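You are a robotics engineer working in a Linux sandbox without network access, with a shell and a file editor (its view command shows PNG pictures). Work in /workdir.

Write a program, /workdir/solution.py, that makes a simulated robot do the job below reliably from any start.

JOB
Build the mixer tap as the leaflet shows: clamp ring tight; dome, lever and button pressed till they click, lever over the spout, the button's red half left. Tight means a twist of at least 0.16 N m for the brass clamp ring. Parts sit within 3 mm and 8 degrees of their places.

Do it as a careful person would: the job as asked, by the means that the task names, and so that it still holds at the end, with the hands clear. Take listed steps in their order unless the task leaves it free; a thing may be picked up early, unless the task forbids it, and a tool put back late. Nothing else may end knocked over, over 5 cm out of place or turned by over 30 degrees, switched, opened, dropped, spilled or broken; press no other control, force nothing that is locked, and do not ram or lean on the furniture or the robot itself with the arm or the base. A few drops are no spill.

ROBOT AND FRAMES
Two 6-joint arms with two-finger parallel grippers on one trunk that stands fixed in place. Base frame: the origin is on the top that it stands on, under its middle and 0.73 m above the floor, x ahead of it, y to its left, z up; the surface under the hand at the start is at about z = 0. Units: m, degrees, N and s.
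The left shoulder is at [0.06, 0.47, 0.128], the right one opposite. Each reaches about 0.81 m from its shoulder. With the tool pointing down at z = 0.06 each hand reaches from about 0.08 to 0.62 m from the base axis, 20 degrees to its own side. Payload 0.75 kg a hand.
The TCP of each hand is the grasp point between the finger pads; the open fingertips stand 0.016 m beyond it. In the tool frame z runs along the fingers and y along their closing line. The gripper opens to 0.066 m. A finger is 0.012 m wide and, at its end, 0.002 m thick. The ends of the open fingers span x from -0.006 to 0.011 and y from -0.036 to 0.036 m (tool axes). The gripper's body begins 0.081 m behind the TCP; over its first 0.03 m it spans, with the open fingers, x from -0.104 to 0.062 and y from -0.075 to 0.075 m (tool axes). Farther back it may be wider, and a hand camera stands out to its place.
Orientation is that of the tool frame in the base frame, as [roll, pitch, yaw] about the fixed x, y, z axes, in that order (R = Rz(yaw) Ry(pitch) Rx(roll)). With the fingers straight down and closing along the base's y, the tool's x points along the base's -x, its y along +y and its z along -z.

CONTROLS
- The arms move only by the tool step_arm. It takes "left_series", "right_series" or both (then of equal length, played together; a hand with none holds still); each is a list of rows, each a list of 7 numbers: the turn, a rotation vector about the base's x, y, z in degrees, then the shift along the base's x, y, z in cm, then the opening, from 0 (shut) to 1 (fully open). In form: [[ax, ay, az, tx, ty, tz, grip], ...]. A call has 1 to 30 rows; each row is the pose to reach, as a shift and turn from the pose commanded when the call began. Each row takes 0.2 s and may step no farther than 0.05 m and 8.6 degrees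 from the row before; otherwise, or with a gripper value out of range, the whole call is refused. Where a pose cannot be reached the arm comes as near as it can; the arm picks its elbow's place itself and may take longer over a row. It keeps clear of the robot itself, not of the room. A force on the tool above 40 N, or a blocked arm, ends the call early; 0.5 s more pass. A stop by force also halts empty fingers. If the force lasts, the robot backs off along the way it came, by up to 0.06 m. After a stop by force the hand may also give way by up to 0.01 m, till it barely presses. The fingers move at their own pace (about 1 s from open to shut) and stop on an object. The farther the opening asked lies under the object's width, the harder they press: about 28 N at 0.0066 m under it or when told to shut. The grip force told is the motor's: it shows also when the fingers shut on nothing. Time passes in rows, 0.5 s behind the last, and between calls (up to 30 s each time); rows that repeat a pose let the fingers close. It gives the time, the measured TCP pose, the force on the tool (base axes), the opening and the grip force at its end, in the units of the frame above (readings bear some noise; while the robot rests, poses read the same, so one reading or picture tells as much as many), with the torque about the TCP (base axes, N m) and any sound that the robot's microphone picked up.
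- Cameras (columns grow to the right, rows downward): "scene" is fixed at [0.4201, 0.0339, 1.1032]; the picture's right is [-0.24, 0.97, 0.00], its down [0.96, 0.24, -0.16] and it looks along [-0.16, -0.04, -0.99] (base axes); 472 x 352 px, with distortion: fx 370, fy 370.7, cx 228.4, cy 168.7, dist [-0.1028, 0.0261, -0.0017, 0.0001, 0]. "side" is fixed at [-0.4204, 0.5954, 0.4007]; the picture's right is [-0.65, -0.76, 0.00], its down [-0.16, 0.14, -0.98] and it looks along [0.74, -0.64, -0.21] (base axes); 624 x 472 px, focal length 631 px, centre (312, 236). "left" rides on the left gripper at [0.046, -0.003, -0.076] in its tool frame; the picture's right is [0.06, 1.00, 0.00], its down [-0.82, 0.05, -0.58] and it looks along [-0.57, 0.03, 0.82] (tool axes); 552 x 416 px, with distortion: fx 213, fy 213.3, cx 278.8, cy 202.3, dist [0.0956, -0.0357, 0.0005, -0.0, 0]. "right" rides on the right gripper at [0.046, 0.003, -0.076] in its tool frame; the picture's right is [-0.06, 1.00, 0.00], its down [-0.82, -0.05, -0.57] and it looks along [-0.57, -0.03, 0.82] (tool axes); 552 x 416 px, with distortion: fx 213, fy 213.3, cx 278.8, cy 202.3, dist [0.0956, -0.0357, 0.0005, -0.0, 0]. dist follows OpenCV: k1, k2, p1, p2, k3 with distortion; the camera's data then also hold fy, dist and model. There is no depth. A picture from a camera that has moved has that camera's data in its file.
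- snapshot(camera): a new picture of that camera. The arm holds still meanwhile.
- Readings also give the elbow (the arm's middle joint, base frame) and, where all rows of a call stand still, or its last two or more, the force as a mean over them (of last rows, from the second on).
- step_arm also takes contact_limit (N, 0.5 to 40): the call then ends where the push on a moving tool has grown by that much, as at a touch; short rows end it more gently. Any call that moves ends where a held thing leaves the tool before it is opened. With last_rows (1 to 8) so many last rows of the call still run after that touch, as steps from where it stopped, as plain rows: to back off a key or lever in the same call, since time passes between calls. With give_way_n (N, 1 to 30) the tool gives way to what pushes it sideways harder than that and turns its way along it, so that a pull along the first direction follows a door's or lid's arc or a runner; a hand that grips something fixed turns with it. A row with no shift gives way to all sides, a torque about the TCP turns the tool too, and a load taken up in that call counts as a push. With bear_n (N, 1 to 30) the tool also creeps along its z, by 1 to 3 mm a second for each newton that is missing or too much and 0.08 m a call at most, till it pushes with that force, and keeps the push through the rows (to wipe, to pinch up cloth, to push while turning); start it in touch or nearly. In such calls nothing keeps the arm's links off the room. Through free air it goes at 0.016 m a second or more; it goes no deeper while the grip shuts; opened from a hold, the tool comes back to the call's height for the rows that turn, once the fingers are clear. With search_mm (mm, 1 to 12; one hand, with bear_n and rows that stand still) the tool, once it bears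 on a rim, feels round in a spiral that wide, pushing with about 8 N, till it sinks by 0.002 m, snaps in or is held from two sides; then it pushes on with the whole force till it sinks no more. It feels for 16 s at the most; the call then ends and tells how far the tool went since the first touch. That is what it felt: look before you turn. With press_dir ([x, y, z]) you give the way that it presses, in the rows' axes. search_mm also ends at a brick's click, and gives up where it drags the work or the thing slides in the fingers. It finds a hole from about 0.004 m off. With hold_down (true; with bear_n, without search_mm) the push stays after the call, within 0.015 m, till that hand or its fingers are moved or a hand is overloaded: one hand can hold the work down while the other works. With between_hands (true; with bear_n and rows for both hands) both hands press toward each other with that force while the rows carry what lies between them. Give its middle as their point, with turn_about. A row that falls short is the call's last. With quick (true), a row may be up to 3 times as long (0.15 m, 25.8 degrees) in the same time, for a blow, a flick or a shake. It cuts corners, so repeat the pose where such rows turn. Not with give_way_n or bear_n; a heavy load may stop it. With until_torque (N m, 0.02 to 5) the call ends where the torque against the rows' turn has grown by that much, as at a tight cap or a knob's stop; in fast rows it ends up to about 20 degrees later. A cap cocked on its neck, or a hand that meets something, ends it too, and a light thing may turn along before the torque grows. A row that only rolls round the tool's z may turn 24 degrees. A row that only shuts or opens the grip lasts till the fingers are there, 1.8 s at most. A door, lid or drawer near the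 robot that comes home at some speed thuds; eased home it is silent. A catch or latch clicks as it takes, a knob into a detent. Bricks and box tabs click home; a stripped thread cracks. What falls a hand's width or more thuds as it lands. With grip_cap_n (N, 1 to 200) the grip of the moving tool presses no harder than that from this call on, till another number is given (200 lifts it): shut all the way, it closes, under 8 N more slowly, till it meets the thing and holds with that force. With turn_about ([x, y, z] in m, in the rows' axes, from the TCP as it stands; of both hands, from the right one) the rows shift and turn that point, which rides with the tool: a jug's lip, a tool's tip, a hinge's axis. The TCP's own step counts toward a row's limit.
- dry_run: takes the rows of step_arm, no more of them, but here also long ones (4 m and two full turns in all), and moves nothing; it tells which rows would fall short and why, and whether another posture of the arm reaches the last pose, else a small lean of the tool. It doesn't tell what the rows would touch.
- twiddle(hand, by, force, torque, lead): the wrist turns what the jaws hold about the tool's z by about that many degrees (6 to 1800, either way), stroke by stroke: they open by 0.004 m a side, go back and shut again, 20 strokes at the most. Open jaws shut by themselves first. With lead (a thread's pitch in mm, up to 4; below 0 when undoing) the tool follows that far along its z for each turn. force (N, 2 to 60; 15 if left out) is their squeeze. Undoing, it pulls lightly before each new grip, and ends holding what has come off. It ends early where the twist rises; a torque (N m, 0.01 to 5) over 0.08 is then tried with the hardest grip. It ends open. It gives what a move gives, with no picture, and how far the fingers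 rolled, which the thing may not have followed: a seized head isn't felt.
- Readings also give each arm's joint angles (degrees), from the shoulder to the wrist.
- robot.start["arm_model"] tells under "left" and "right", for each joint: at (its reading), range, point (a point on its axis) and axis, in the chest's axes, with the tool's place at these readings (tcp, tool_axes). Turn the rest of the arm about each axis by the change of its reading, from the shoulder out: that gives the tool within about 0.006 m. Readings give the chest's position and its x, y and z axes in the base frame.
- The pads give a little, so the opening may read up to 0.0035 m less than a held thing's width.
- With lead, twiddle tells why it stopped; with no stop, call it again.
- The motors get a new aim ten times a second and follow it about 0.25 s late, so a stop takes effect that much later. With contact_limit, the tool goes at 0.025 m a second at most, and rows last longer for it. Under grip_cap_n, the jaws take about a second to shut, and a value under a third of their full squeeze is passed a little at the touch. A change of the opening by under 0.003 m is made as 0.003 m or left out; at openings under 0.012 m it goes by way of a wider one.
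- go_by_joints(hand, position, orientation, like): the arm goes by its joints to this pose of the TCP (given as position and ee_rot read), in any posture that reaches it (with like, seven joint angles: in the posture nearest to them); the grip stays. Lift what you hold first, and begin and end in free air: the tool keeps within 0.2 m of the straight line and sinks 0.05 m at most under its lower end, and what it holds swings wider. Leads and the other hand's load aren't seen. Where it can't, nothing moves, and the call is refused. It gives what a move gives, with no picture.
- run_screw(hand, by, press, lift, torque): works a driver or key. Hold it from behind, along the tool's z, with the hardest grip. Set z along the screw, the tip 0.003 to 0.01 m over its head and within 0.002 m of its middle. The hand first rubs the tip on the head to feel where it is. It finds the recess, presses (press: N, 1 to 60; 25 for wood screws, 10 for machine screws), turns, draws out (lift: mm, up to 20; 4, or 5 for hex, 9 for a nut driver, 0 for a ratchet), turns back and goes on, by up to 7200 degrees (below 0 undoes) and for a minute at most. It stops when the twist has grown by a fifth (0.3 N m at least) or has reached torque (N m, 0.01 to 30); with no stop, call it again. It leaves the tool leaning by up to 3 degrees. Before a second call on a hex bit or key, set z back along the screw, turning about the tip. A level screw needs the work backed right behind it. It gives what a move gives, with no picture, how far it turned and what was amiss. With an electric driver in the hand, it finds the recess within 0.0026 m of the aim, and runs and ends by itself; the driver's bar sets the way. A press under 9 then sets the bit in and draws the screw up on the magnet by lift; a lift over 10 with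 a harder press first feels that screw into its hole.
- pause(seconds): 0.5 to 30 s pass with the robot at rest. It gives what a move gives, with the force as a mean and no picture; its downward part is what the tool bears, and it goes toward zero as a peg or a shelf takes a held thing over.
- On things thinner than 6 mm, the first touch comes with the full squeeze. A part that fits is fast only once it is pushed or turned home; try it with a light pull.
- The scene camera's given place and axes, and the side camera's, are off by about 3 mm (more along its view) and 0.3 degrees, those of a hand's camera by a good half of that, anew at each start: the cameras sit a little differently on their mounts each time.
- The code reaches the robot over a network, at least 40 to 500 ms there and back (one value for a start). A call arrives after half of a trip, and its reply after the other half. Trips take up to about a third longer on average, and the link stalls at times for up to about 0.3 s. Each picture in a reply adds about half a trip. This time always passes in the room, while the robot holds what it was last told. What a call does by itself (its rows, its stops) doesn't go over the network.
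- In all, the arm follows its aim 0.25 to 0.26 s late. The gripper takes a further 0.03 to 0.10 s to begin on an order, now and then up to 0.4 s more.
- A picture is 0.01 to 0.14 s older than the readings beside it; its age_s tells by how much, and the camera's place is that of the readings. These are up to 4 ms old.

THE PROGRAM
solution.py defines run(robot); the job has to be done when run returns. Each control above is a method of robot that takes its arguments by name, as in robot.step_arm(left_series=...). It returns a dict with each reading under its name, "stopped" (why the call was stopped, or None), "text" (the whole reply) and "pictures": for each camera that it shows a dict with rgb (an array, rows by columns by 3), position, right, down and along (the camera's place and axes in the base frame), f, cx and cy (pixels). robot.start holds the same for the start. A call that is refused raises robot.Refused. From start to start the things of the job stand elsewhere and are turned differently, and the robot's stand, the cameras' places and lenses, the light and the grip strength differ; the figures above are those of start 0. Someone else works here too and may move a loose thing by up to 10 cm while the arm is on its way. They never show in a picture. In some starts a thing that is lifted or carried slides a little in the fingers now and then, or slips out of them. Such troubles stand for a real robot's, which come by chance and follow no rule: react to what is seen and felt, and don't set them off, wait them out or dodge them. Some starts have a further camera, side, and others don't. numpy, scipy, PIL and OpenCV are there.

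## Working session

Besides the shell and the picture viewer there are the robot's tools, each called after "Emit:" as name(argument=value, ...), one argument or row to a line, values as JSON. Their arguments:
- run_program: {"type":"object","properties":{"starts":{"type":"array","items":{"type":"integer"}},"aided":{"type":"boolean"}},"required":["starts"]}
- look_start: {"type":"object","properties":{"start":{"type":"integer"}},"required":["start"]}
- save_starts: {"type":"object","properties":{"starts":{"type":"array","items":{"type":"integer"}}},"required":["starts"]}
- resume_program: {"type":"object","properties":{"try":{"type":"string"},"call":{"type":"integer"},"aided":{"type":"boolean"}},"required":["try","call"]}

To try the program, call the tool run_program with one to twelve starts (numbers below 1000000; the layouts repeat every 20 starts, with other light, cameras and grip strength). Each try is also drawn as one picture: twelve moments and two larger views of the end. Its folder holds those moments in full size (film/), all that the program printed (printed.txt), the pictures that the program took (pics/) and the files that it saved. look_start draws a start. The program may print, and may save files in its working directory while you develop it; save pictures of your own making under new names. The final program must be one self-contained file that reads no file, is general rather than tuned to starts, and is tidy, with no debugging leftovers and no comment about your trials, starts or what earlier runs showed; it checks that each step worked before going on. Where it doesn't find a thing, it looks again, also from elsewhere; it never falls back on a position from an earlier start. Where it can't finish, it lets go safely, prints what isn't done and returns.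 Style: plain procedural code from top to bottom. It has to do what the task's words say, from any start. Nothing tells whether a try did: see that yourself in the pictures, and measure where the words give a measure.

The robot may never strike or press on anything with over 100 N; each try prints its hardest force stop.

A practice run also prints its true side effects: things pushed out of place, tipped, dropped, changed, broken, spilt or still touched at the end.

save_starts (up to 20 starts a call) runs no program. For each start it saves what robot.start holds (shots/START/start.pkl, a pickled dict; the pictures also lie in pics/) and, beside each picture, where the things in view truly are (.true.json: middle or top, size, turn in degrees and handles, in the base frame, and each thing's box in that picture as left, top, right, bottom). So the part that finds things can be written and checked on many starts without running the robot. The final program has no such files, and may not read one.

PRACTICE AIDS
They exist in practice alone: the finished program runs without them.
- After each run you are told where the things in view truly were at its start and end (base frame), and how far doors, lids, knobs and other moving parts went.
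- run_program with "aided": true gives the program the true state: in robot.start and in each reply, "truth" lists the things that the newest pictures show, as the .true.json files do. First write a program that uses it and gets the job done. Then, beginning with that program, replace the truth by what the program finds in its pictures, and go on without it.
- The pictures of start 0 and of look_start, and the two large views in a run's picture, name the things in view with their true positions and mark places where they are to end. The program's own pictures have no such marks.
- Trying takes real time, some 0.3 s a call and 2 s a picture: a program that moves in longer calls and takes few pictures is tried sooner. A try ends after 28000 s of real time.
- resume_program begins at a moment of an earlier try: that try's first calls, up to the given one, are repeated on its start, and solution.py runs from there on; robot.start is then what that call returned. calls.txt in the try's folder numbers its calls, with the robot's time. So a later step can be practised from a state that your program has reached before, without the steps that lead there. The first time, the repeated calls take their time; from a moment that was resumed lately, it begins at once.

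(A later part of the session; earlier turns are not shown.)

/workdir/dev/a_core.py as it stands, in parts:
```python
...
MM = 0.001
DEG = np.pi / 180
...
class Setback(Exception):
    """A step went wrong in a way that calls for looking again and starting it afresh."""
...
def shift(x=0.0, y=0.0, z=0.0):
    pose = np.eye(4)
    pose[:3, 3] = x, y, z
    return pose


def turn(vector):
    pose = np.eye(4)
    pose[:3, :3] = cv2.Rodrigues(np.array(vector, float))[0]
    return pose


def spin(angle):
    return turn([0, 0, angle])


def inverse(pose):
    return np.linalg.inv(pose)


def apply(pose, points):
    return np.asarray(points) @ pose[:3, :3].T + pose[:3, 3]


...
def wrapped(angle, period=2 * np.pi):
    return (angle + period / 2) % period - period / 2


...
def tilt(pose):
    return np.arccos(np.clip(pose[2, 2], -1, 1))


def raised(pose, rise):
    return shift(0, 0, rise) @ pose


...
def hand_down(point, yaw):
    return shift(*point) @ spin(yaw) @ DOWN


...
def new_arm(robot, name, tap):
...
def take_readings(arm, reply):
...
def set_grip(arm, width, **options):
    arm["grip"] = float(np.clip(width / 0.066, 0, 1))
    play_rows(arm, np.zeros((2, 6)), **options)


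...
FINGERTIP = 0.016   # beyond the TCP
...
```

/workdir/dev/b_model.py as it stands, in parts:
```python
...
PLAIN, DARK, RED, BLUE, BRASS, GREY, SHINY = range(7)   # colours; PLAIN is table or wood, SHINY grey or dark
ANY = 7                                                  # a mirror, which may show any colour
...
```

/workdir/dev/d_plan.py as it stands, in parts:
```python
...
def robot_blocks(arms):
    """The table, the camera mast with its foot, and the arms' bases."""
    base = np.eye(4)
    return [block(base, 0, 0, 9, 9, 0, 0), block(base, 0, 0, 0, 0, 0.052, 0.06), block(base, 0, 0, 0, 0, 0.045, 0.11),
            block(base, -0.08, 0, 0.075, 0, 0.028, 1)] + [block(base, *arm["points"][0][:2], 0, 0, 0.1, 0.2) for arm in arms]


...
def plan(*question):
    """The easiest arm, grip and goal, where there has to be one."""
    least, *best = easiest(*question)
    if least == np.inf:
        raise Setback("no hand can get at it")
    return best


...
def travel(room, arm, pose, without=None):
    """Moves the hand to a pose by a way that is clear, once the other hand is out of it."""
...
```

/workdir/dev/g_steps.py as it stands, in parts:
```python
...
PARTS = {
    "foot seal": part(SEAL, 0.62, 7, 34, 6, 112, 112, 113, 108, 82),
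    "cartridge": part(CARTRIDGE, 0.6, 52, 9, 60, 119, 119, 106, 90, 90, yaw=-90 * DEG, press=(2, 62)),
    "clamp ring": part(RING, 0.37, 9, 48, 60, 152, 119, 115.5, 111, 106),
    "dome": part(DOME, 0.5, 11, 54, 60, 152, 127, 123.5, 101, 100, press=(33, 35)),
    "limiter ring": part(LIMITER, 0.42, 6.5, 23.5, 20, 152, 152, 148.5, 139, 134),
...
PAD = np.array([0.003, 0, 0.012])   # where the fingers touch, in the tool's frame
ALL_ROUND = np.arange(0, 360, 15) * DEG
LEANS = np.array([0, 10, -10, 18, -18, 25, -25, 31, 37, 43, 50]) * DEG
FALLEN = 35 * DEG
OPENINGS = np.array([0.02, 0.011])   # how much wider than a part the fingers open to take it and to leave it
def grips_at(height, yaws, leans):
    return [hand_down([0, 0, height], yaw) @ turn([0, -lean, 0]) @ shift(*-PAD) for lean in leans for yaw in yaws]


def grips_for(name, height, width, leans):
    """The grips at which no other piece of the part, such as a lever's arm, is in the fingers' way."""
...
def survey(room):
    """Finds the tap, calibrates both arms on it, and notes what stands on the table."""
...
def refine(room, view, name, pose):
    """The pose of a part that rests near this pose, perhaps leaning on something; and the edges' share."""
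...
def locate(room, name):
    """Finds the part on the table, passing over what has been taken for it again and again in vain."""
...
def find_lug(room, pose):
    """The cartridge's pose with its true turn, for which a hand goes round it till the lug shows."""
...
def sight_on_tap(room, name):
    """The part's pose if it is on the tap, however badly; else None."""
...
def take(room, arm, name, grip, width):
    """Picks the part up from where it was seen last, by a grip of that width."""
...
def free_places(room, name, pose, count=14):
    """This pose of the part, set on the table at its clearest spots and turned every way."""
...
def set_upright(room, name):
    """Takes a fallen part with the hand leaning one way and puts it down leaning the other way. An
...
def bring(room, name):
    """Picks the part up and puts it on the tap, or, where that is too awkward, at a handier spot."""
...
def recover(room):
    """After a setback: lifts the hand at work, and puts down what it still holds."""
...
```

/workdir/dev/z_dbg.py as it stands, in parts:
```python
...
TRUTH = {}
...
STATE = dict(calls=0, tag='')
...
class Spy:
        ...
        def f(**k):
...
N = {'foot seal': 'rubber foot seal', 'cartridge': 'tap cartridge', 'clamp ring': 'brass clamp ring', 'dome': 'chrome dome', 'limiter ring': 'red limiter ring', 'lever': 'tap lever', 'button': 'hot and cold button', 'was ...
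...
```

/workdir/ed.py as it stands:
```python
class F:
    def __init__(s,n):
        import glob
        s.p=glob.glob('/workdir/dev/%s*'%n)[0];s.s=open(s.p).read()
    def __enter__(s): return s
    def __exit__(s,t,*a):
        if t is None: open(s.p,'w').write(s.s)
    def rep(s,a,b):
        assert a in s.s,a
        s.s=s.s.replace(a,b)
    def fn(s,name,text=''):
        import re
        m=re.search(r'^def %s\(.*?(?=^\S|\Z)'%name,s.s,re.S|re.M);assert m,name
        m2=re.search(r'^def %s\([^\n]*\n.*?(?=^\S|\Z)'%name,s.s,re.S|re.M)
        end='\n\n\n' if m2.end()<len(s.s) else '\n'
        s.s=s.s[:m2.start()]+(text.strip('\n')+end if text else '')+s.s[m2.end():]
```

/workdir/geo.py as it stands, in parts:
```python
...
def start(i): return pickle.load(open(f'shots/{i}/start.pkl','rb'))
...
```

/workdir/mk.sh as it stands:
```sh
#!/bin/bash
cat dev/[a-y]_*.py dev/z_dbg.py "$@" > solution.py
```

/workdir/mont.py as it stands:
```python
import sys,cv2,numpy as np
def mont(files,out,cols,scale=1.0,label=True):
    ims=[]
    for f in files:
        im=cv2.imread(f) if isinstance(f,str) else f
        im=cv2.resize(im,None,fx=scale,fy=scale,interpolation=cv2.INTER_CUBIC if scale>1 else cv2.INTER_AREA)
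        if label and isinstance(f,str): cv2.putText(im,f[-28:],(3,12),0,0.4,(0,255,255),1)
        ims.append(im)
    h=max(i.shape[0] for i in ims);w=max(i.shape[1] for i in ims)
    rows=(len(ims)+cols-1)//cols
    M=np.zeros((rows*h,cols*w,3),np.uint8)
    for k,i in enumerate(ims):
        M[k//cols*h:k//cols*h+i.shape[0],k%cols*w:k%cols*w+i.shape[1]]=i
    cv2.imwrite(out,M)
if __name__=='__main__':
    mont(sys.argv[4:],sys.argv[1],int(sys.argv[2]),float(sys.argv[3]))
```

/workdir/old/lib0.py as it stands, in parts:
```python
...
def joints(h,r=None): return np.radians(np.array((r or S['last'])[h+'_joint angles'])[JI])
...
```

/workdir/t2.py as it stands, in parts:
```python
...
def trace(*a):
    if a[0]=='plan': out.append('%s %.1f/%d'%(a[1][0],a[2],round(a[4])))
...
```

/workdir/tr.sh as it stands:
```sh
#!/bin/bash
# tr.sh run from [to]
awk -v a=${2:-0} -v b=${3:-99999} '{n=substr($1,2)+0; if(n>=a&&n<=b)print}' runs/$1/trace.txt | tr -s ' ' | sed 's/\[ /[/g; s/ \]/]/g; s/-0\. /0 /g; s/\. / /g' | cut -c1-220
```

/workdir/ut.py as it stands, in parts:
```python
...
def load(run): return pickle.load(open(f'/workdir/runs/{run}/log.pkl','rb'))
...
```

View /workdir/v/m.png

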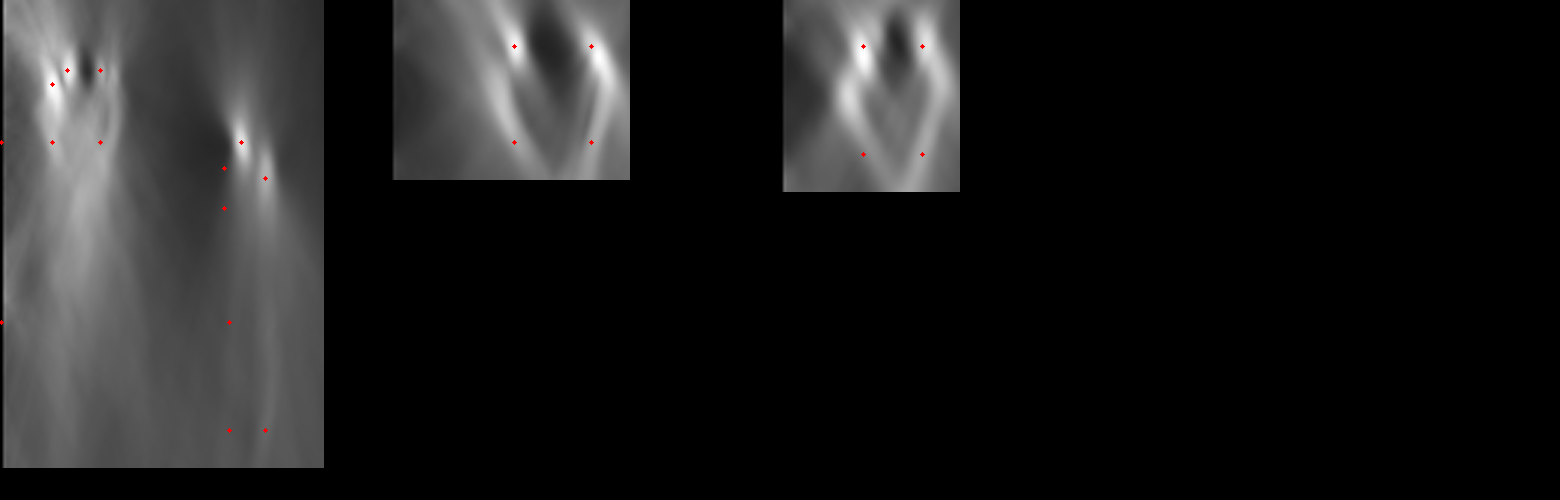

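```bash
cd /workdir && python3 - <<'E'
from ed import F
with F('b_') as f:
    f.rep('''(22, 19, GREY, 1),
               (20.5, 22, GREY, 0), (8.6, 22, GREY, 0), (8.6, 30, GREY, 1), (4.4, 30, GREY, 1),
               (4.4, 24, GREY, 0), (0, 24, GREY, 0)], [(GREY, (-84, 7, 24, 28), (-20, 8.5, 15, 20))],''','''(22, 21.3, GREY, 1),
               (20, 24, GREY, 1), (8.4, 24, ANY, 1), (8.4, 30, GREY, 1), (5.5, 30, GREY, 1), (4.3, 28.8, ANY, 1),
               (4.3, 24, ANY, 0), (0, 24, GREY, 0)], [(GREY, (-84, 7.2, 25, 28.4), (-20, 8.2, 18, 22))],''')
with F('g_') as f:
    f.rep('''    if loose and shown:
        pose = shift(*(places[scores.argmax()] - pose[:3, 3])) @ pose
    pose, share = refine(room, view, name, pose)
''','''    guesses = [pose] + [shift(*(places[scores.argmax()] - pose[:3, 3])) @ pose] * bool(loose and shown)
    pose, share = max((refine(room, view, name, guess) for guess in guesses), key=lambda found: found[1])
''')
E
./tr.sh 024_start84 706 1044 | cut -c1-150 | grep -v 'lead\|plan . *0' | head -70
```

```text
[706] STEP button
[706] plan right 0.401 lean 0.0 yaws 45.0 45.0
[709] inspect button 0.0 0.652 0.693 tilt 0.0079 ERR [2 1 0.] yaw -1 | true [139 -239 0.] tilt 0
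[709] plan right 5.93 lean 37.0 yaws 42.7 120.0
[709] plan left 0.49 lean 0.0 yaws None -60.2
[709] plan right 0.227 lean 0.0 yaws -77.3 -0.0
[711] sight 0.0 0.0088 ERR [-16.8 -53.5 0.] | true tilt 180
[711] SETBACK button it has moved
[713] plan right 0.0564 lean 0.0 yaws -15.0 -15.0
[717] plan right 0.4 lean 0.0 yaws 45.0 45.0
[719] plan right 0.365 lean 0.0 yaws -15.0 -15.0
[721] plan right 0.0002 lean 0.0 yaws 60.0 60.0
[723] plan right 0.0001 lean 0.0 yaws 15.0 15.0
[725] plan right 0.0002 lean 0.0 yaws 45.0 45.0
[727] plan right 0.0 lean 0.0 yaws 30.0 30.0
[729] plan right 0.0009 lean 0.0 yaws 90.0 90.0
[731] plan left 0.401 lean 0.0 yaws -45.0 -45.0
[734] plan left 0.0006 lean 0.0 yaws -60.0 -60.0
[736] plan right 0.741 lean 0.0 yaws -165.0 -165.0
[739] plan left 0.401 lean 0.0 yaws -75.0 -75.0
[742] plan right 0.4 lean 0.0 yaws 120.0 120.0
[745] plan left 0.4 lean 0.0 yaws -15.0 -15.0
[748] plan right 0.401 lean 0.0 yaws 150.0 150.0
[751] plan left 0.4 lean 0.0 yaws -30.0 -30.0
[754] plan left 0.0006 lean 0.0 yaws -120.0 -120.0
[756] plan left 0.352 lean 0.0 yaws 165.0 165.0
[758] plan left 0.0016 lean 0.0 yaws -150.0 -150.0
[761] SETBACK button it is nowhere to be seen
[762] plan left 0.0 lean 0.0 yaws -60.0 -60.0
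[765] on tap 0.175 0.619 [-0.6 1 -2.4 -0.3 -0.2 0.] ERR [-158.1 186.5 156.6] | true tilt 180
[765] on tap 0.175 0.619 [-0.6 1 -2.4 -0.3 -0.2 0.] ERR [-158.1 186.5 156.6] | true tilt 180
[767] plan right 0.4 lean 0.0 yaws 45.0 45.0
[769] inspect button 45.0 0.519 0.525 tilt 45.0 ERR [0.4 0.7 0.8] | true tilt 180
[769] inspect button 90.0 0.917 0.467 tilt 90.0 ERR [2.8 -1.1 2.] | true tilt 180
[769] inspect button 180.0 0.883 0.725 tilt 180.0 ERR [1.5 1 0.] | true tilt 180
[769] plan right 9.63 lean 135.0 yaws -60.0 -60.0
[771] sight 0.966 0.74 ERR [2.3 -2.4 -0.] | true tilt 180
[775] sight 0.939 0.816 ERR [2.9 -3.5 0.] | true tilt 180
[779] sight 0.895 0.758 ERR [2.8 -3.7 0.1] | true tilt 180
[782] held 0.755 [0 -0.2 0.3 -0.4 -0.2 0.] ERR [2.7 -2.8 0.4] | true tilt 179
[782] plan right 3.91 lean 135.0 yaws None 30.4
[790] plan right 0.0 lean 0.0 yaws 30.0 30.0
[792] inspect button 45.0 0.328 0.467 tilt 45.0 ERR [0.3 -1.6 -1.2] | true tilt 90
[792] inspect button 90.0 0.681 0.476 tilt 90.0 ERR [-1.1 0.1 -0.] | true tilt 90
[792] plan right 6.9 lean 45.0 yaws -30.3 30.0
[794] sight 0.476 0.339 ERR [1 2.1 -0.] | true tilt 90
[796] sight 0.485 0.359 ERR [-0.9 0.3 -0.] | true tilt 90
[799] sight 0.471 0.444 ERR [0.1 1.3 -0.] | true tilt 90
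[802] held 0.388 [-0.2 -0.3 0 -0.1 -0.2 0.1] ERR [-1.2 1.4 0.1] | true tilt 90
[802] plan right 3.19 lean 44.2 yaws None 30.0
[803] >> step_arm right hand out of reach, approached as far as the arm can: row 14 (row 14: the arm can't take that pose from this posture; short by 
[803] SETBACK button out of reach
[805] plan right 3.19 lean 44.2 yaws None 30.0
[810] plan right 0.0001 lean 0.0 yaws 30.0 30.0
[812] inspect button 45.0 0.421 0.587 tilt 45.0 ERR [0.9 0.9 0.8] | true tilt 180
[812] inspect button 90.0 0.762 0.553 tilt 90.0 ERR [0.7 2.6 2.] | true tilt 180
[812] inspect button 180.0 0.671 0.802 tilt 180.0 ERR [2.1 2 0.] | true tilt 180
[812] plan right 7.88 lean 135.0 yaws 30.0 30.0
[814] sight 0.948 0.489 ERR [4.2 0.3 0.] | true tilt 180
[817] sight 0.86 0.571 ERR [8 1 0.] | true tilt 180
[821] sight 0.668 0.694 ERR [8.6 1.5 -0.] | true tilt 180
[821] SETBACK button the fingers did not get round it
[824] >> step_arm right hand out of reach, approached as far as the arm can: row 6 (row 6: the arm can't take that pose from this posture; short by 0.
[824] SETBACK button out of reach
[826] >> step_arm right hand out of reach, approached as far as the arm can: row 2 (row 2: the arm can't take that pose from this posture; short by 0.
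[826] SETBACK button out of reach
[828] plan right 0.0638 lean 0.0 yaws -30.0 -30.0
[830] inspect button 45.0 0.381 0.6 tilt 45.0 ERR [1.3 2.1 0.8] | true tilt 180
[830] inspect button 90.0 0.624 0.515 tilt 90.0 ERR [0.2 2.4 2.] | true tilt 180
[830] plan right 6.91 lean 45.0 yaws -90.7 30.0
```

```bash
cd /workdir && grep 'out of reach, app' runs/024_start84/trace.txt | cut -c1-420 | head -5; python3 - <<'E'
from ut import *
L=load('024_start84')
for c,n,k,r in L['log']:
    if 769<=c<=828 and n=='step_arm': print(c,len(k['right_series']),r['right_joint angles'],r['right_position'],r['right_contact_force'][2],r['right_width'])
E
```

```text
[416]    >> step_arm  left hand out of reach, approached as far as the arm can: row 5 (row 5: joint 1 at its end (1 is at the shoulder); short by 0.003 m and 8.0 degrees)
[530]    >> step_arm  left hand out of reach, approached as far as the arm can: row 5 (row 5: joint 1 at its end (1 is at the shoulder); short by 0.002 m and 8.0 degrees)
[803]    >> step_arm  right hand out of reach, approached as far as the arm can: row 14 (row 14: the arm can't take that pose from this posture; short by 0.009 m and 7.0 degrees)
[824]    >> step_arm  right hand out of reach, approached as far as the arm can: row 6 (row 6: the arm can't take that pose from this posture; short by 0.007 m and 1.0 degrees)
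[826]    >> step_arm  right hand out of reach, approached as far as the arm can: row 2 (row 2: the arm can't take that pose from this posture; short by 0.009 m and 2.0 degrees)
770 16 [56.5, 48.8, 0.0, 56.9, -39.3, 95.7, 120.6] [0.4373, -0.1285, 0.057] 1.4 0.0381
772 3 [56.2, 50.7, 0.0, 58.6, -40.0, 93.2, 122.6] [0.4406, -0.1324, 0.0329] 1.6 0.0381
773 1 [56.2, 51.0, 0.0, 58.7, -39.7, 93.0, 122.6] [0.4396, -0.1326, 0.0284] 0.7 0.0381
774 1 [56.2, 51.0, 0.0, 58.7, -39.5, 92.7, 123.1] [0.4395, -0.1318, 0.0277] 0.5 0.0381
776 1 [56.2, 51.8, 0.0, 58.7, -39.8, 92.9, 123.1] [0.4394, -0.1336, 0.0218] 0.0 0.0381
777 1 [56.2, 52.0, 0.0, 58.4, -40.0, 92.6, 123.0] [0.4408, -0.1325, 0.021] 0.2 0.0381
778 2 [56.2, 52.8, 0.0, 58.0, -40.1, 92.6, 123.7] [0.4411, -0.1325, 0.0156] 6.1 0.0375
780 2 [56.2, 52.9, 0.0, 57.8, -40.1, 92.6, 123.6] [0.4412, -0.1316, 0.0158] 5.7 0.0165
781 4 [56.2, 50.0, 0.0, 56.4, -40.4, 96.9, 120.4] [0.4396, -0.1341, 0.0527] -1.5 0.0165
783 2 [56.2, 46.8, 0.0, 52.8, -41.2, 101.8, 115.8] [0.44, -0.1347, 0.1016] -2.6 0.0165
784 17 [30.3, 12.8, 0.0, 109.4, -0.3, 103.4, 1.5] [0.2643, -0.3518, 0.1079] -0.3 0.0165
785 3 [30.3, 20.2, 0.0, 114.2, -0.4, 90.8, 0.2] [0.2613, -0.3544, 0.0383] 0.2 0.0165
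786 3 [30.3, 23.8, 0.0, 114.3, -0.4, 88.1, 0.3] [0.261, -0.3545, 0.017] 0.5 0.0165
787 2 [30.3, 24.5, 0.0, 114.3, -0.4, 88.2, 0.2] [0.2593, -0.3548, 0.0143] 0.7 0.0165
788 2 [30.3, 25.1, 0.0, 114.3, -0.4, 88.2, 0.2] [0.2584, -0.3556, 0.0119] 5.0 0.0165
789 2 [30.3, 25.1, 0.0, 114.3, -0.4, 88.2, 0.2] [0.2584, -0.3556, 0.0119] 2.7 0.0294
790 4 [30.3, 20.5, 0.0, 113.7, -0.3, 94.1, 0.2] [0.2564, -0.3565, 0.0462] -0.9 0.0294
791 6 [30.3, -27.1, 0.0, 135.0, -0.7, 72.3, 0.7] [0.2346, -0.3704, 0.1303] 0.8 0.0659
793 10 [4.9, 9.8, 0.0, 125.0, 23.7, 85.0, 24.9] [0.2595, -0.3728, 0.0603] 0.7 0.0381
795 3 [5.9, 13.5, 0.0, 125.4, 24.2, 80.9, 24.1] [0.261, -0.3679, 0.0378] 1.0 0.0381
797 2 [6.3, 15.9, 0.0, 125.7, 23.3, 79.1, 21.6] [0.2584, -0.37, 0.0237] 1.7 0.0381
798 2 [6.2, 18.0, 0.0, 125.8, 23.5, 77.7, 20.4] [0.2579, -0.3703, 0.0127] 8.5 0.0378
800 2 [6.2, 18.1, 0.0, 125.8, 24.3, 77.5, 20.3] [0.2588, -0.3676, 0.0124] 5.9 0.0162
801 4 [6.3, 11.1, 0.0, 124.2, 22.9, 85.4, 23.7] [0.2586, -0.3699, 0.0572] -1.5 0.0162
803 14 [28.1, -3.8, 0.0, 142.4, -45.8, 2.7, 46.7] [0.385, -0.3044, 0.0519] 1.0 0.0162
804 3 [28.1, -3.8, 0.0, 142.4, -46.1, 2.7, 46.7] [0.385, -0.3043, 0.0519] 0.1 0.0162
805 5 [28.2, -10.9, 0.0, 139.3, -10.9, 12.8, 11.1] [0.3835, -0.3059, 0.0926] -2.6 0.0162
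806 3 [25.9, -0.7, 0.0, 144.0, -12.4, -7.2, 8.4] [0.3932, -0.3023, 0.0436] 0.7 0.0162
807 3 [25.8, 3.4, 0.0, 144.2, -10.3, -10.5, 5.9] [0.3932, -0.3013, 0.024] 4.0 0.0162
808 2 [25.9, 3.6, 0.0, 144.2, -10.0, -10.9, 5.4] [0.3938, -0.3009, 0.0237] 10.9 0.0159
809 2 [25.9, 3.6, 0.0, 144.2, -9.4, -10.7, 5.1] [0.3935, -0.3014, 0.0233] -0.3 0.0289
810 4 [25.7, -1.5, 0.0, 143.2, -24.5, -4.8, 19.8] [0.3926, -0.302, 0.047] -1.7 0.0289
811 7 [26.8, 4.2, 0.0, 104.2, -0.1, 71.2, -3.1] [0.3884, -0.3048, 0.1289] -0.3 0.0659
813 8 [24.4, -4.3, 0.0, 143.9, -41.1, -6.4, 37.2] [0.3935, -0.3028, 0.0631] 0.9 0.0381
815 3 [23.5, 2.3, 0.0, 145.3, -22.6, -12.4, 18.0] [0.3935, -0.3076, 0.0287] 1.1 0.0381
816 1 [23.6, 2.3, 0.0, 145.3, -22.3, -13.3, 17.7] [0.3939, -0.3048, 0.0302] 1.7 0.0381
818 1 [23.6, 4.0, 0.0, 144.7, -20.9, -13.8, 15.9] [0.3966, -0.304, 0.0244] 1.7 0.0381
819 1 [23.5, 4.0, 0.0, 144.6, -19.9, -14.0, 14.8] [0.3986, -0.3048, 0.0252] 1.4 0.0381
820 2 [23.5, 5.6, 0.0, 144.7, -17.7, -15.9, 12.5] [0.4, -0.3042, 0.0191] 18.2 0.0381
822 3 [23.5, 5.6, 0.0, 144.7, -17.8, -15.9, 13.0] [0.4, -0.3042, 0.0191] 6.2 0.0381
823 3 [23.5, 5.6, 0.0, 144.4, -17.1, -16.8, 12.3] [0.4037, -0.3025, 0.0227] -1.8 0.0381
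824 7 [27.3, -5.7, 0.0, 140.2, 89.6, -2.4, -92.1] [0.4066, -0.3008, 0.0824] 0.4 0.0381
825 3 [27.3, -5.8, 0.0, 140.2, 90.7, -2.4, -92.7] [0.4066, -0.3008, 0.0829] 0.3 0.0381
826 2 [25.6, -7.3, 0.0, 140.1, 88.7, 1.2, -91.9] [0.408, -0.2987, 0.0938] -0.1 0.0381
827 3 [25.6, -7.3, 0.0, 140.1, 88.7, 1.2, -91.9] [0.408, -0.2987, 0.0938] 0.4 0.0381
828 1 [25.6, -8.1, 0.0, 139.5, 86.6, 1.3, -89.6] [0.4108, -0.2969, 0.1023] -0.7 0.0381
```

```bash
cd /workdir && python3 - <<'E'
from ed import F
with F('a_') as f:
    f.rep('import cv2\n','from collections import Counter\n\nimport cv2\n')
    f.rep('''    low, high = arm["limits"].T
    return''','''    low, high = arm["limits"].T
    return''')
    f.rep('''    take_readings(arm, start)
''','''    arm["limits"][4, 0] = 18 * DEG   # a straight wrist has no grip on the tool's turn
    take_readings(arm, start)
''')
    f.rep("# a straight wrist has no grip on the tool's turn","# the wrist is kept bent, clear of its singular posture")
with F('d_') as f:
    f.rep('''+ 0.3 * (joints[5] / np.pi) ** 2''','''+ (max(0, 60 - joints[4] / DEG) / 20) ** 2 + 0.3 * (joints[5] / np.pi) ** 2''')
with F('g_') as f:
    f.rep('''    """How else than upright the part may rest, once it has been handled or missed."""
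    return list(PARTS[name]["model"]["rests"]) if name in room["handled"] + room["lost"] else []''','''    """How else than upright the part may rest, once it has been seen somewhere or sought in vain."""
    return list(PARTS[name]["model"]["rests"]) if room["times"][name, "seen"] + room["times"][name, "lost"] else []''')
    f.rep('score + share + 0.1 * (angle == 0)','score + share + (0.1 if room["times"][name, "taken"] else 0.25) * (angle == 0)')
    f.rep('sure = 0.6 if name','sure = 0.5 if name')
    f.rep('''    last, tried = room["places"].pop(name, None), []
''','''    last, tried = room["places"].pop(name, None), []
    room["times"][name, "seen"] += last is not None
''')
    f.rep('room["lost"].append(name)','room["times"][name, "lost"] += 1')
    f.rep('room["handled"].append(name)','room["times"][name, "taken"] += 1')
    f.rep('room["lost"].count(name) > 1','room["times"][name, "lost"] > 1')
    f.rep('"handled": [], "lost": [],','"times": Counter(),')
    f.rep('goal[2, 3] + 1 * MM)\n    let_go','goal[2, 3] + 3 * MM)\n    let_go')
    f.rep('''    """Pushes the part down with the fingertips, till it clicks or takes the whole force."""''','''    """Pushes the part down with the fingertips, till it clicks or takes the whole force. Leaning
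    fingertips touch with a corner, which has to be over the middle; further tries go to either side."""''')
    f.rep('''    arm, grip, _ = plan(room, name, width, grips_at(0.004, ALL_ROUND, LEANS),
                        (raised(upright, 0.02), 0), [(raised(upright, 0.02), 0)])''','''    aside = (0, 2.5 * MM, -2.5 * MM)[room["times"][name, "pressed"] % 3]
    room["times"][name, "pressed"] += 1
    grips = [hand_down([0, 0, 0], yaw) @ turn([0, -lean, 0]) @ shift(-aside - (0.011 if lean else 0.004), 0, -FINGERTIP)
             for lean in LEANS[LEANS >= 0] for yaw in ALL_ROUND]
    arm, grip, _ = plan(room, name, width, grips, (raised(upright, 0.02), 0), [(raised(upright, 0.02), 0)])''')
with F('z_') as f:
    f.rep("    STATE.update(room=room, calls=0","    room.setdefault('times', Counter())\n    for arm in room['arms']: arm['limits'][4, 0] = 18 * DEG\n    STATE.update(room=room, calls=0")
E
./tr.sh 024_start71 320 514 | cut -c1-150 | grep -v 'lead\|plan . *0\|inspect' | head -70
```

```text
[320] on tap 0.804 0.564 [-0.6 1 3.1 -0.4 -0.1 -0.] ERR [-0.6 1 3.1] yaw 0 | true [0 0 134.] tilt 0
[320] STEP lever
[320] plan right 0.4 lean 0.0 yaws 60.0 60.0
[323] plan right 0.928 lean 10.0 yaws 67.1 -150.0
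[325] sight 0.608 0.773 ERR [1.7 -0.2 0.1] yaw 0 | true [-24.8 -316.7 0.] tilt 0
[327] sight 0.615 0.683 ERR [1.6 -0.2 0.2] yaw -0 | true [-24.8 -316.7 0.] tilt 0
[334] sight 0.646 0.536 ERR [1.1 0.2 0.2] yaw -0 | true [-24.8 -316.7 0.] tilt 0
[337] held 0.541 [0.5 1 0.5 0.8 0 2.5] ERR [0.9 0.4 1.4] yaw 1 | true [-23.4 -315.1 45.] tilt 0
[340] held 0.5 [-1.1 -0.3 0.3 0 0.7 1.5] ERR [0.5 -0.5 1.5] yaw 0 | true [-2 0.5 171.5] tilt 1
[343] held 0.563 [-1.1 -0.5 2.8 -0.4 0.7 2.2] ERR [-0.2 -0.8 4.2] yaw 1 | true [0 0 150.] tilt 1
[358] held 0.432 [-0.9 -0.5 1.1 -0.1 0.8 2.2] ERR [0.1 -0.8 1.9] yaw 1 | true [1 1.5 139.5] tilt 2
[358] dip 0.1413 4.8
[359] sunk 0.141
[361] plan left 0.4 lean 0.0 yaws -75.0 -75.0
[365] on tap 0.68 0.653 [-1.2 -4.2 -2 0.2 5.9 6.] ERR [0.8 -4.1 -3.6] yaw -3 | true [-0.4 -0.2 136.5] tilt 0
[365] plan left 0.525 lean 0.0 yaws -24.0 -30.2
[367] sight 0.326 0.662 ERR [0.6 -1.7 -3.6] yaw -1 | true [-0.4 -0.2 136.5] tilt 0
[369] sight 0.377 0.829 ERR [3.4 -1.3 -5.3] yaw 1 | true [-0.4 -0.2 136.5] tilt 0
[373] sight 0.468 0.348 ERR [2.8 -0.5 -5.3] yaw 8 | true [-0.4 -0.2 136.5] tilt 0
[376] held 0.489 [-0.6 0.4 3 0.1 -0.1 -3.1] ERR [2.9 -0.9 -0.8] yaw 4 | true [-1.5 0.4 164.5] tilt 2
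[378] held 0.466 [-0.3 0 0.9 0 -0.2 -0.3] ERR [1.5 -0.7 -4.5] yaw 4 | true [-1.1 0.8 180.] tilt 7
[381] held 0.466 [-0.3 0 1 -0.2 -0.6 -0.3] ERR [1.2 -1.7 -4.6] yaw 3 | true [-1 1.4 156.] tilt 8
[386] held 0.446 [-0.3 0.1 0.9 0.1 -0.2 -0.4] ERR [1.9 -0.8 -4.7] yaw 3 | true [-1 1.4 146.] tilt 9
[386] dip 0.1409 0.4
[388] sunk 0.137
[390] plan left 0.0 lean 0.0 yaws -75.0 -75.0
[392] on tap 0.633 0.506 [-0.1 0 2.8 -0.1 -0.2 3.6] ERR [-0.1 -0.6 1.3] yaw 1 | true [0 0.6 136.5] tilt 1
[392] plan left 0.0 lean 0.0 yaws -75.0 -75.0
[405] >> step_arm heard: snap
[407] pressed 0.1354 2
[408] STEP button
[410] plan right 0.401 lean 0.0 yaws 60.0 60.0
[412] plan left 3.57 lean 10.0 yaws -65.7 -0.1604
[416] sight 0.705 0.728 ERR [-0.5 -0.8 0.] yaw 0 | true [54 -110 0.] tilt 0
[419] sight 0.723 0.632 ERR [-0.3 -0.6 0.1] yaw -1 | true [54 -110 0.] tilt 0
[423] sight 0.657 0.605 ERR [-0.1 -1.3 0.1] yaw -0 | true [54 -110 0.] tilt 0
[426] held 0.657 [0.1 -0.4 1.1 -0.1 0.2 -7.4] ERR [-0.6 0.5 1.] yaw 1 | true [53 -111 38.5] tilt 3
[429] held 0.705 [0.1 0.1 0 0 0.1 -0.1] ERR [-0.9 -0.1 1.4] yaw 1 | true [-2 -1 184.5] tilt 3
[433] held 0.686 [0.1 0 0 0 -0.1 -0.3] ERR [-1.2 0.6 1.1] yaw 1 | true [2 -1 167.5] tilt 3
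[433] guide 0.413 [0.7 0.3] ERR [0.7 0.7 0.] yaw -0 | true [0 -0.4 135.] tilt 0
[441] held 0.705 [0.2 0.1 0.1 0 -0.2 -0.4] ERR [-0.8 -0.4 1.6] yaw 1 | true [1 -1 163.5] tilt 3
[441] dip 0.1649 6.2
[444] held 0.695 [0.2 0 0.1 0 -0.1 -0.6] ERR [-0.5 0.1 0.6] yaw -0 | true [1 0 169.5] tilt 3
[444] guide 0.407 [0.9 0.4] ERR [0.8 0.8 0.] yaw -0 | true [0 -0.4 135.] tilt 0
[457] held 0.733 [0.3 0.1 0.4 0.1 -0.3 -0.8] ERR [-0.2 0.3 0.8] yaw -0 | true [1 0 164.] tilt 3
[457] dip 0.1646 7.7
[461] held 0.724 [0.3 0.1 0.5 0.1 -0.5 -0.9] ERR [-0.8 -0.2 1.1] yaw -0 | true [2 1 168.5] tilt 3
[461] guide 0.396 [0.9 0.3] ERR [0.9 0.7 0.] yaw -0 | true [0 -0.4 135.] tilt 0
[468] held 0.771 [0 0 0.7 0 -0.1 -0.8] ERR [-0.5 -0.1 0.8] yaw 0 | true [0 0 163.] tilt 3
[468] dip 0.1636 4.7
[471] held 0.752 [0.3 0.1 0.5 0.1 -0.4 -1.5] ERR [-0.3 0.1 0.6] yaw -1 | true [2 0 168.5] tilt 3
[471] guide 0.433 [1.5 -0.1] ERR [0.5 0.8 0.] yaw 0 | true [1 -0.9 135.] tilt 0
[482] held 0.724 [0.3 0.1 0.9 0.1 -0.5 -1.2] ERR [-0.6 0.2 0.8] yaw 0 | true [3 -2 165.] tilt 4
[482] dip 0.1656 4.8
[485] held 0.743 [0.3 0.1 0.9 0.1 -0.5 -1.1] ERR [0 0.5 0.5] yaw 0 | true [1 0 168.5] tilt 3
[485] guide 0.434 [1.3 -0.] ERR [1.2 -0.1 0.] yaw 0 | true [0 0.1 135.] tilt 0
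[491] held 0.738 [-0.2 0.1 1.2 0.1 0.1 -0.9] ERR [-1.2 0 0.4] yaw 0 | true [1 0 161.] tilt 4
[491] dip 0.1613 2.8
[492] sunk 0.1613
[494] plan left 0.0 lean 0.0 yaws -75.0 -75.0
[496] on tap 0.804 0.726 [0.6 0 3.7 -0.1 -0.1 0.] ERR [-0.4 0 1.7] yaw 0 | true [1 0 161.] tilt 0
[496] plan left 0.0 lean 0.0 yaws -75.0 -75.0
[512] >> step_arm heard: snap
[513] pressed 0.1603 3
[514] STEP waste rod
[514] plan right 0.401 lean 0.0 yaws 75.0 75.0
```

```bash
cd /workdir && ./tr.sh 024_start81 73 244 | cut -c1-150 | grep -v 'lead\|plan . *0\|inspect' | head -40
```

```text
[73] on tap 0.915 0.525 [-0.2 0.5 29.1 -0.3 -0.2 0.] ERR [-0.3 0.6 1.1] yaw 0 | true [0 0 110.] tilt 0
[73] STEP cartridge
[73] plan left 0.0 lean 0.0 yaws -15.0 -15.0
[75] plan left 0.966 lean 18.0 yaws -75.0 -75.0
[77] sight 0.897 0.761 ERR [2 0.4 0.1] yaw -92 | true [-35.5 332.2 0.] tilt 0
[77] lug 0.68 0.1471 ERR [2 0.4 0.1] yaw -7 | true [-35.5 332.2 0.] tilt 0
[77] plan left 0.699 lean 10.0 yaws -81.7 90.1
[79] sight 0.97 0.8 ERR [2 0.4 0.2] yaw -1 | true [-35.5 332.2 0.] tilt 0
[82] sight 0.977 0.782 ERR [2.1 0 0.3] yaw -1 | true [-35.5 332.2 0.] tilt 0
[85] sight 0.978 0.724 ERR [1.9 0.1 0.4] yaw 4 | true [-35.5 332.2 0.] tilt 0
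[88] held 0.712 [-0.1 -0.6 1.3 -0.4 0.1 0.] ERR [2 0.3 -0.2] yaw 6 | true [-36.5 332.1 46.] tilt 0
[90] held 0.603 [0.3 -0.1 1.1 -0.4 -0.3 0.] ERR [-0.6 -0.3 -0.3] yaw 6 | true [-1.5 1.2 142.] tilt 0
[96] held 0.717 [0.4 0 0.8 -0.2 -0.4 -0.] ERR [0.1 -0.3 -0.5] yaw 6 | true [0.5 -0.8 123.] tilt 1
[119] held 0.695 [-0.8 -1 2.2 -1.2 0.8 -0.] ERR [-0.1 0.4 0.1] yaw 7 | true [-0.5 0.2 109.5] tilt 1
[119] dip 0.1097 1.8
[122] held 0.699 [-0.5 -0.8 2.1 -1.2 0.5 -0.1] ERR [-0.3 0 0.2] yaw 6 | true [0.5 -0.8 125.5] tilt 3
[143] held 0.661 [0.8 -1 2 -1.3 -0.8 -0.1] ERR [-0.1 0.4 -0.4] yaw 6 | true [-1.5 -0.8 109.] tilt 3
[143] dip 0.1086 1.1
[145] held 0.665 [0.7 -0.6 2.1 -1 -0.7 -0.] ERR [0.1 0.2 0.3] yaw 5 | true [-1.5 -0.9 124.] tilt 3
[167] held 0.603 [1.8 -3.6 0.3 -2.6 -1.6 -0.1] ERR [0 -0.4 -2.2] yaw 5 | true [-0.5 0.2 109.] tilt 3
[167] dip 0.1068 1.2
[171] held 0.704 [-0.5 0 1 0.2 0.4 0.] ERR [0.5 -1.4 -1.1] yaw 5 | true [-1.5 1.1 125.5] tilt 4
[196] held 0.49 [-0.5 -3.1 -0.1 -2.6 0.3 -0.1] ERR [0.7 -0.3 -2.9] yaw 5 | true [-1.5 2.1 107.5] tilt 5
[196] dip 0.1044 -2.9
[197] sunk 0.1045
[199] plan left 0.575 lean 15.0 yaws -45.0 -45.0
[201] on tap 0.938 0.761 [-0.1 0 18.9 -4.7 -1.8 -8.] ERR [-0.4 0.5 1.3] yaw -3 | true [-0.5 2.1 107.5] tilt 4
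[201] plan left 1.03 lean 10.0 yaws 82.2 90.1
[203] sight 0.0 0.791 ERR [-0.6 0.4 1.3] yaw -1 | true [-0.5 2.1 107.5] tilt 4
[208] sight 0.0 0.725 ERR [-0.5 0.3 1.3] yaw -1 | true [-0.5 2.1 107.5] tilt 4
[213] sight 0.0046 0.67 ERR [-0.6 0 1.2] yaw 0 | true [-0.5 2.1 107.5] tilt 4
[216] held 0.71 [0.5 -0.7 0.2 -1.1 -0.4 0.] ERR [-0.1 0.8 1.1] yaw 0 | true [-2.5 4.1 122.5] tilt 5
[218] held 0.706 [0.4 -0.7 -0.9 -1.1 -0.3 -0.] ERR [0 0.2 0.3] yaw -0 | true [-2.5 -2 140.] tilt 0
[221] held 0.698 [0.2 -0.7 -0.7 -1.1 -0.2 -0.] ERR [0.2 0 0.3] yaw 0 | true [0.5 0 125.] tilt 0
[239] held 0.637 [-0.8 -1.3 1.3 -1.2 0.9 0.] ERR [0.1 -0.1 1.4] yaw 0 | true [-0.5 0 90.] tilt 0
[239] dip 0.0917 -2.6
[240] sunk 0.0917
[242] plan left 0.575 lean 15.0 yaws -45.0 -45.0
[244] on tap 0.8 0.771 [0.3 0 0.5 -0.2 -0.3 1.1] ERR [0.6 0.1 0.5] yaw 2 | true [-0.5 0 90.] tilt 0
[244] STEP clamp ring
```

```bash
cd /workdir && python3 - <<'E'
from ed import F
with F('g_') as f:
    f.rep('''    held[1, 3] -= apply(held @ grip, PAD)[1]
''','''    held[1, 3] -= apply(held @ grip, PAD)[1]
    if name == "cartridge" and width == spec["width"]:   # the fingers square its stem up
        held = held @ spin(wrapped(np.arctan2(-held[1, 0], held[1, 1]), np.pi / 2))
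''')
E
cat > x2.py <<'E'
def main(robot):
    tap = np.eye(4)
    arms = [new_arm(robot, name, tap) for name in ("left", "right")]
    room = {"robot": robot, "tap": tap, "arms": arms, "fixtures": robot_blocks(arms), "stands": [], "places": {},
            "done": [], "looks": [], "found": [], "times": Counter(), "scene offset": np.eye(4)}
    trace("room", room)
    rng = np.random.default_rng(int(np.asarray(robot.start['pictures']['scene']['rgb']).sum()))
    survey(room)
    for name in WHICH:
        trace("STEP", name); spec = PARTS[name]; dropped = troubled = False; story = []; c0 = STATE['calls']
        for _ in range(8):
            try:
                if troubled: recover(room)
                troubled = False
                pose = locate(room, name)
                story.append('%d/%d' % (round(tilt(pose) / DEG), TRUTH[N[name]]['tilt']))
                if not dropped and tilt(pose) < FALLEN:
                    if name == 'cartridge': pose = room['places'][name] = find_lug(room, pose)
                    arm, grip, _ = plan(room, name, spec['width'] + OPENINGS, grips_for(name, spec['pad'], spec['width'], LEANS), (pose, .05), [(pose, .05)])
                    take(room, arm, name, grip, spec['width']); held = arm['held']['pose']
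                    ang = rng.uniform(60, 85) if name not in ('cartridge', 'waste rod') else 25
                    rest = turn([0, ang * DEG, 0]) if name == 'lever' else turn(held[1, :3] * ang * DEG)
                    h = rng.uniform(.04, .08)
                    goal = plan(room, None, .066, [inverse(held)], None, [(raised(p, h), 0) for r in (rest, inverse(rest)) for p, _ in free_places(room, name, r, 6)], [arm])[2]
                    travel(room, arm, goal @ inverse(held)); set_grip(arm, .066); set_grip(arm, 0); dropped = True
                    raise Setback('drop')
                if tilt(pose) < FALLEN: story.append('OK'); break
                if name == 'waste rod':
                    bring(room, name); p = sight_on_tap(room, name); story.append(str(TRUTH[N[name]]['centre']))
                    if p is not None: story.append('OK'); break
                else: set_upright(room, name)
            except (Setback, robot.Refused) as e:
                trace('SETBACK', name, e); troubled = True; story.append(str(e)[:30])
        print(name, STATE['calls'] - c0, story)
WHICH = ['cartridge', 'clamp ring', 'dome', 'lever', 'button', 'waste rod']
E
./mk.sh x2.py
```

```text
(no output)
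```

Emit:
run_program(
  starts=[100,109,119],
  aided=true,
)

```text
start 100: the program ran to its end; ended at 518 s after 327 calls; force stops 0; side effects: none; picture: runs/027_start100/film.png
truly, at the start (base frame, m): rubber foot seal middle [0.458, -0.016, 0.004], turned 137.0 degrees; tap cartridge middle [0.458, 0.241, 0.031], turned -145.0 degrees; red limiter ring middle [0.373, 0.17, 0.005], turned -56.0 degrees; pop-up waste rod middle [0.415, -0.2, 0.049], turned -90.0 degrees; brass clamp ring middle [0.213, 0.379, 0.01], turned -87.0 degrees; chrome dome middle [0.246, -0.185, 0.018], turned -20.0 degrees; tap lever middle [0.348, -0.364, 0.015], turned -176.0 degrees; hot and cold button middle [0.415, -0.29, 0.007], turned 70.0 degrees; mixer tap leaflet middle [0.612, 0.02, 0.133], turned -87.0 degrees
truly, at the end (base frame, m): rubber foot seal middle [0.458, -0.016, 0.004], turned 137.0 degrees; tap cartridge middle [0.382, 0.308, 0.031], turned -117.0 degrees; red limiter ring middle [0.373, 0.17, 0.005], turned -56.0 degrees; pop-up waste rod middle [0.385, 0.0, 0.063], turned 180.0 degrees; brass clamp ring middle [0.3, 0.287, 0.01], turned 147.0 degrees; chrome dome middle [0.081, -0.302, 0.018], turned -78.0 degrees; tap lever middle [0.295, -0.289, 0.015], turned -158.0 degrees; hot and cold button middle [0.096, 0.118, 0.009], turned 150.0 degrees; mixer tap leaflet middle [0.612, 0.02, 0.133], turned -87.0 degrees
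cartridge 24 ['0/0', 'drop', '0/0', 'OK']
clamp ring 20 ['0/0', 'drop', '0/180', 'OK']
dome 25 ['0/0', 'drop', '0/0', 'OK']
lever 26 ['0/0', 'drop', '0/0', 'OK']
button 106 ['0/0', 'drop', '180/180', '90/90', '90/90', 'no hand can get at it', '90/90', 'it has moved', '90/90', 'it has moved', '90/90', 'the fingers did not get round ', '90/90', 'no hand can get at it']
waste rod 93 ['0/0', 'drop', '87/87', 'the fingers did not get round ', '87/87', '[0.385, 0.0, 0.063]', 'OK']

start 109: the program ran to its end; ended at 1958 s after 689 calls; force stops 0; side effects: none; picture: runs/027_start109/film.png
truly, at the start (base frame, m): rubber foot seal middle [0.38, 0.049, 0.004], turned 6.0 degrees; tap cartridge middle [0.296, 0.155, 0.031], turned -58.0 degrees; red limiter ring middle [0.092, 0.015, 0.005], turned -124.0 degrees; pop-up waste rod middle [0.315, -0.2, 0.049], turned -90.0 degrees; brass clamp ring middle [0.217, 0.18, 0.01], turned -146.0 degrees; chrome dome middle [0.071, -0.24, 0.018], turned -163.0 degrees; tap lever middle [0.415, -0.225, 0.015], turned 54.0 degrees; hot and cold button middle [0.361, -0.041, 0.007], turned 104.0 degrees; mixer tap leaflet middle [0.539, 0.075, 0.133], turned -86.0 degrees
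truly, at the end (base frame, m): 
cartridge 24 ['0/0', 'drop', '0/0', 'OK']
clamp ring 22 ['0/0', 'drop', '0/81', 'OK']
dome 63 ['0/0', 'drop', '90/0', 'it has moved', '90/0', 'it has moved', '0/0', 'OK']
lever 292 ['0/0', 'drop', '90/0', 'no hand can get at it', '90/0', 'no hand can get at it', '90/0', 'no hand can get at it', '180/0', 'no hand can get at it', '90/0', 'no hand can get at it', '90/0', 'no hand can get at it', '90/0', 'no hand can get at it']
button 136 ['0/0', 'drop', '180/0', '90/0', 'it has moved', '90/0', '180/0', '90/0', 'it has moved', '90/0', 'it has moved', '180/0', 'the fingers did not get round ']
waste rod 119 ['0/0', 'drop', '87/0', 'no hand can get at it', '87/0', 'no hand can get at it', '87/0', 'no hand can get at it', '87/0', 'no hand can get at it', '87/0', 'no hand can get at it', '87/0', 'no hand can get at it', '87/0', 'no hand can get at it']

start 119: the program crashed; ended at 2751 s after 1101 calls; force stops 0; side effects: none; picture: runs/027_start119/film.png
truly, at the start (base frame, m): rubber foot seal middle [0.404, 0.017, 0.004], turned 44.0 degrees; tap cartridge middle [0.169, 0.328, 0.031], turned -3.0 degrees; red limiter ring middle [0.426, 0.151, 0.005], turned -123.0 degrees; pop-up waste rod middle [0.365, -0.15, 0.049], turned -90.0 degrees; brass clamp ring middle [0.038, 0.284, 0.01], turned -166.0 degrees; chrome dome middle [0.118, -0.087, 0.018], turned 81.0 degrees; tap lever middle [0.356, -0.265, 0.015], turned -137.0 degrees; hot and cold button middle [0.238, -0.177, 0.007], turned -162.0 degrees; mixer tap leaflet middle [0.591, 0.083, 0.133], turned -91.0 degrees
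truly, at the end (base frame, m): rubber foot seal middle [0.404, 0.017, 0.004], turned 44.0 degrees; tap cartridge middle [0.25, 0.279, 0.031], turned 2.0 degrees; red limiter ring middle [0.426, 0.151, 0.005], turned -123.0 degrees; pop-up waste rod middle [0.335, 0.05, 0.063], turned -29.0 degrees; brass clamp ring middle [0.103, 0.242, 0.01], turned 152.0 degrees; chrome dome middle [0.151, -0.222, 0.018], turned -142.0 degrees; tap lever middle [0.358, -0.313, 0.015], turned -154.0 degrees; hot and cold button middle [0.165, -0.157, 0.007], turned -149.0 degrees; mixer tap leaflet middle [0.591, 0.083, 0.133], turned -91.0 degrees
cartridge 26 ['0/0', 'drop', '0/0', 'OK']
clamp ring 63 ['0/0', 'drop', '180/180', '90/90', '0/0', 'OK']
dome 612 ['0/0', 'drop', 'it is nowhere to be seen', 'it is nowhere to be seen', 'it is nowhere to be seen', '90/180', 'it has moved', 'it is nowhere to be seen', '90/180', 'it has moved', '0/180', 'OK']
lever 151 ['0/0', 'drop', '180/180', 'it has moved', '180/180', 'it has moved', '180/180', 'it has moved', '180/180', 'it has moved', '0/180', 'OK']
button 158 ['0/0', 'it has moved', '180/45', '90/45', '90/45', 'the fingers did not get round ', '90/45', 'no hand can get at it', '90/45', 'the fingers did not get round ', '90/45', '180/45', 'no hand can get at it']
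too many calls
```

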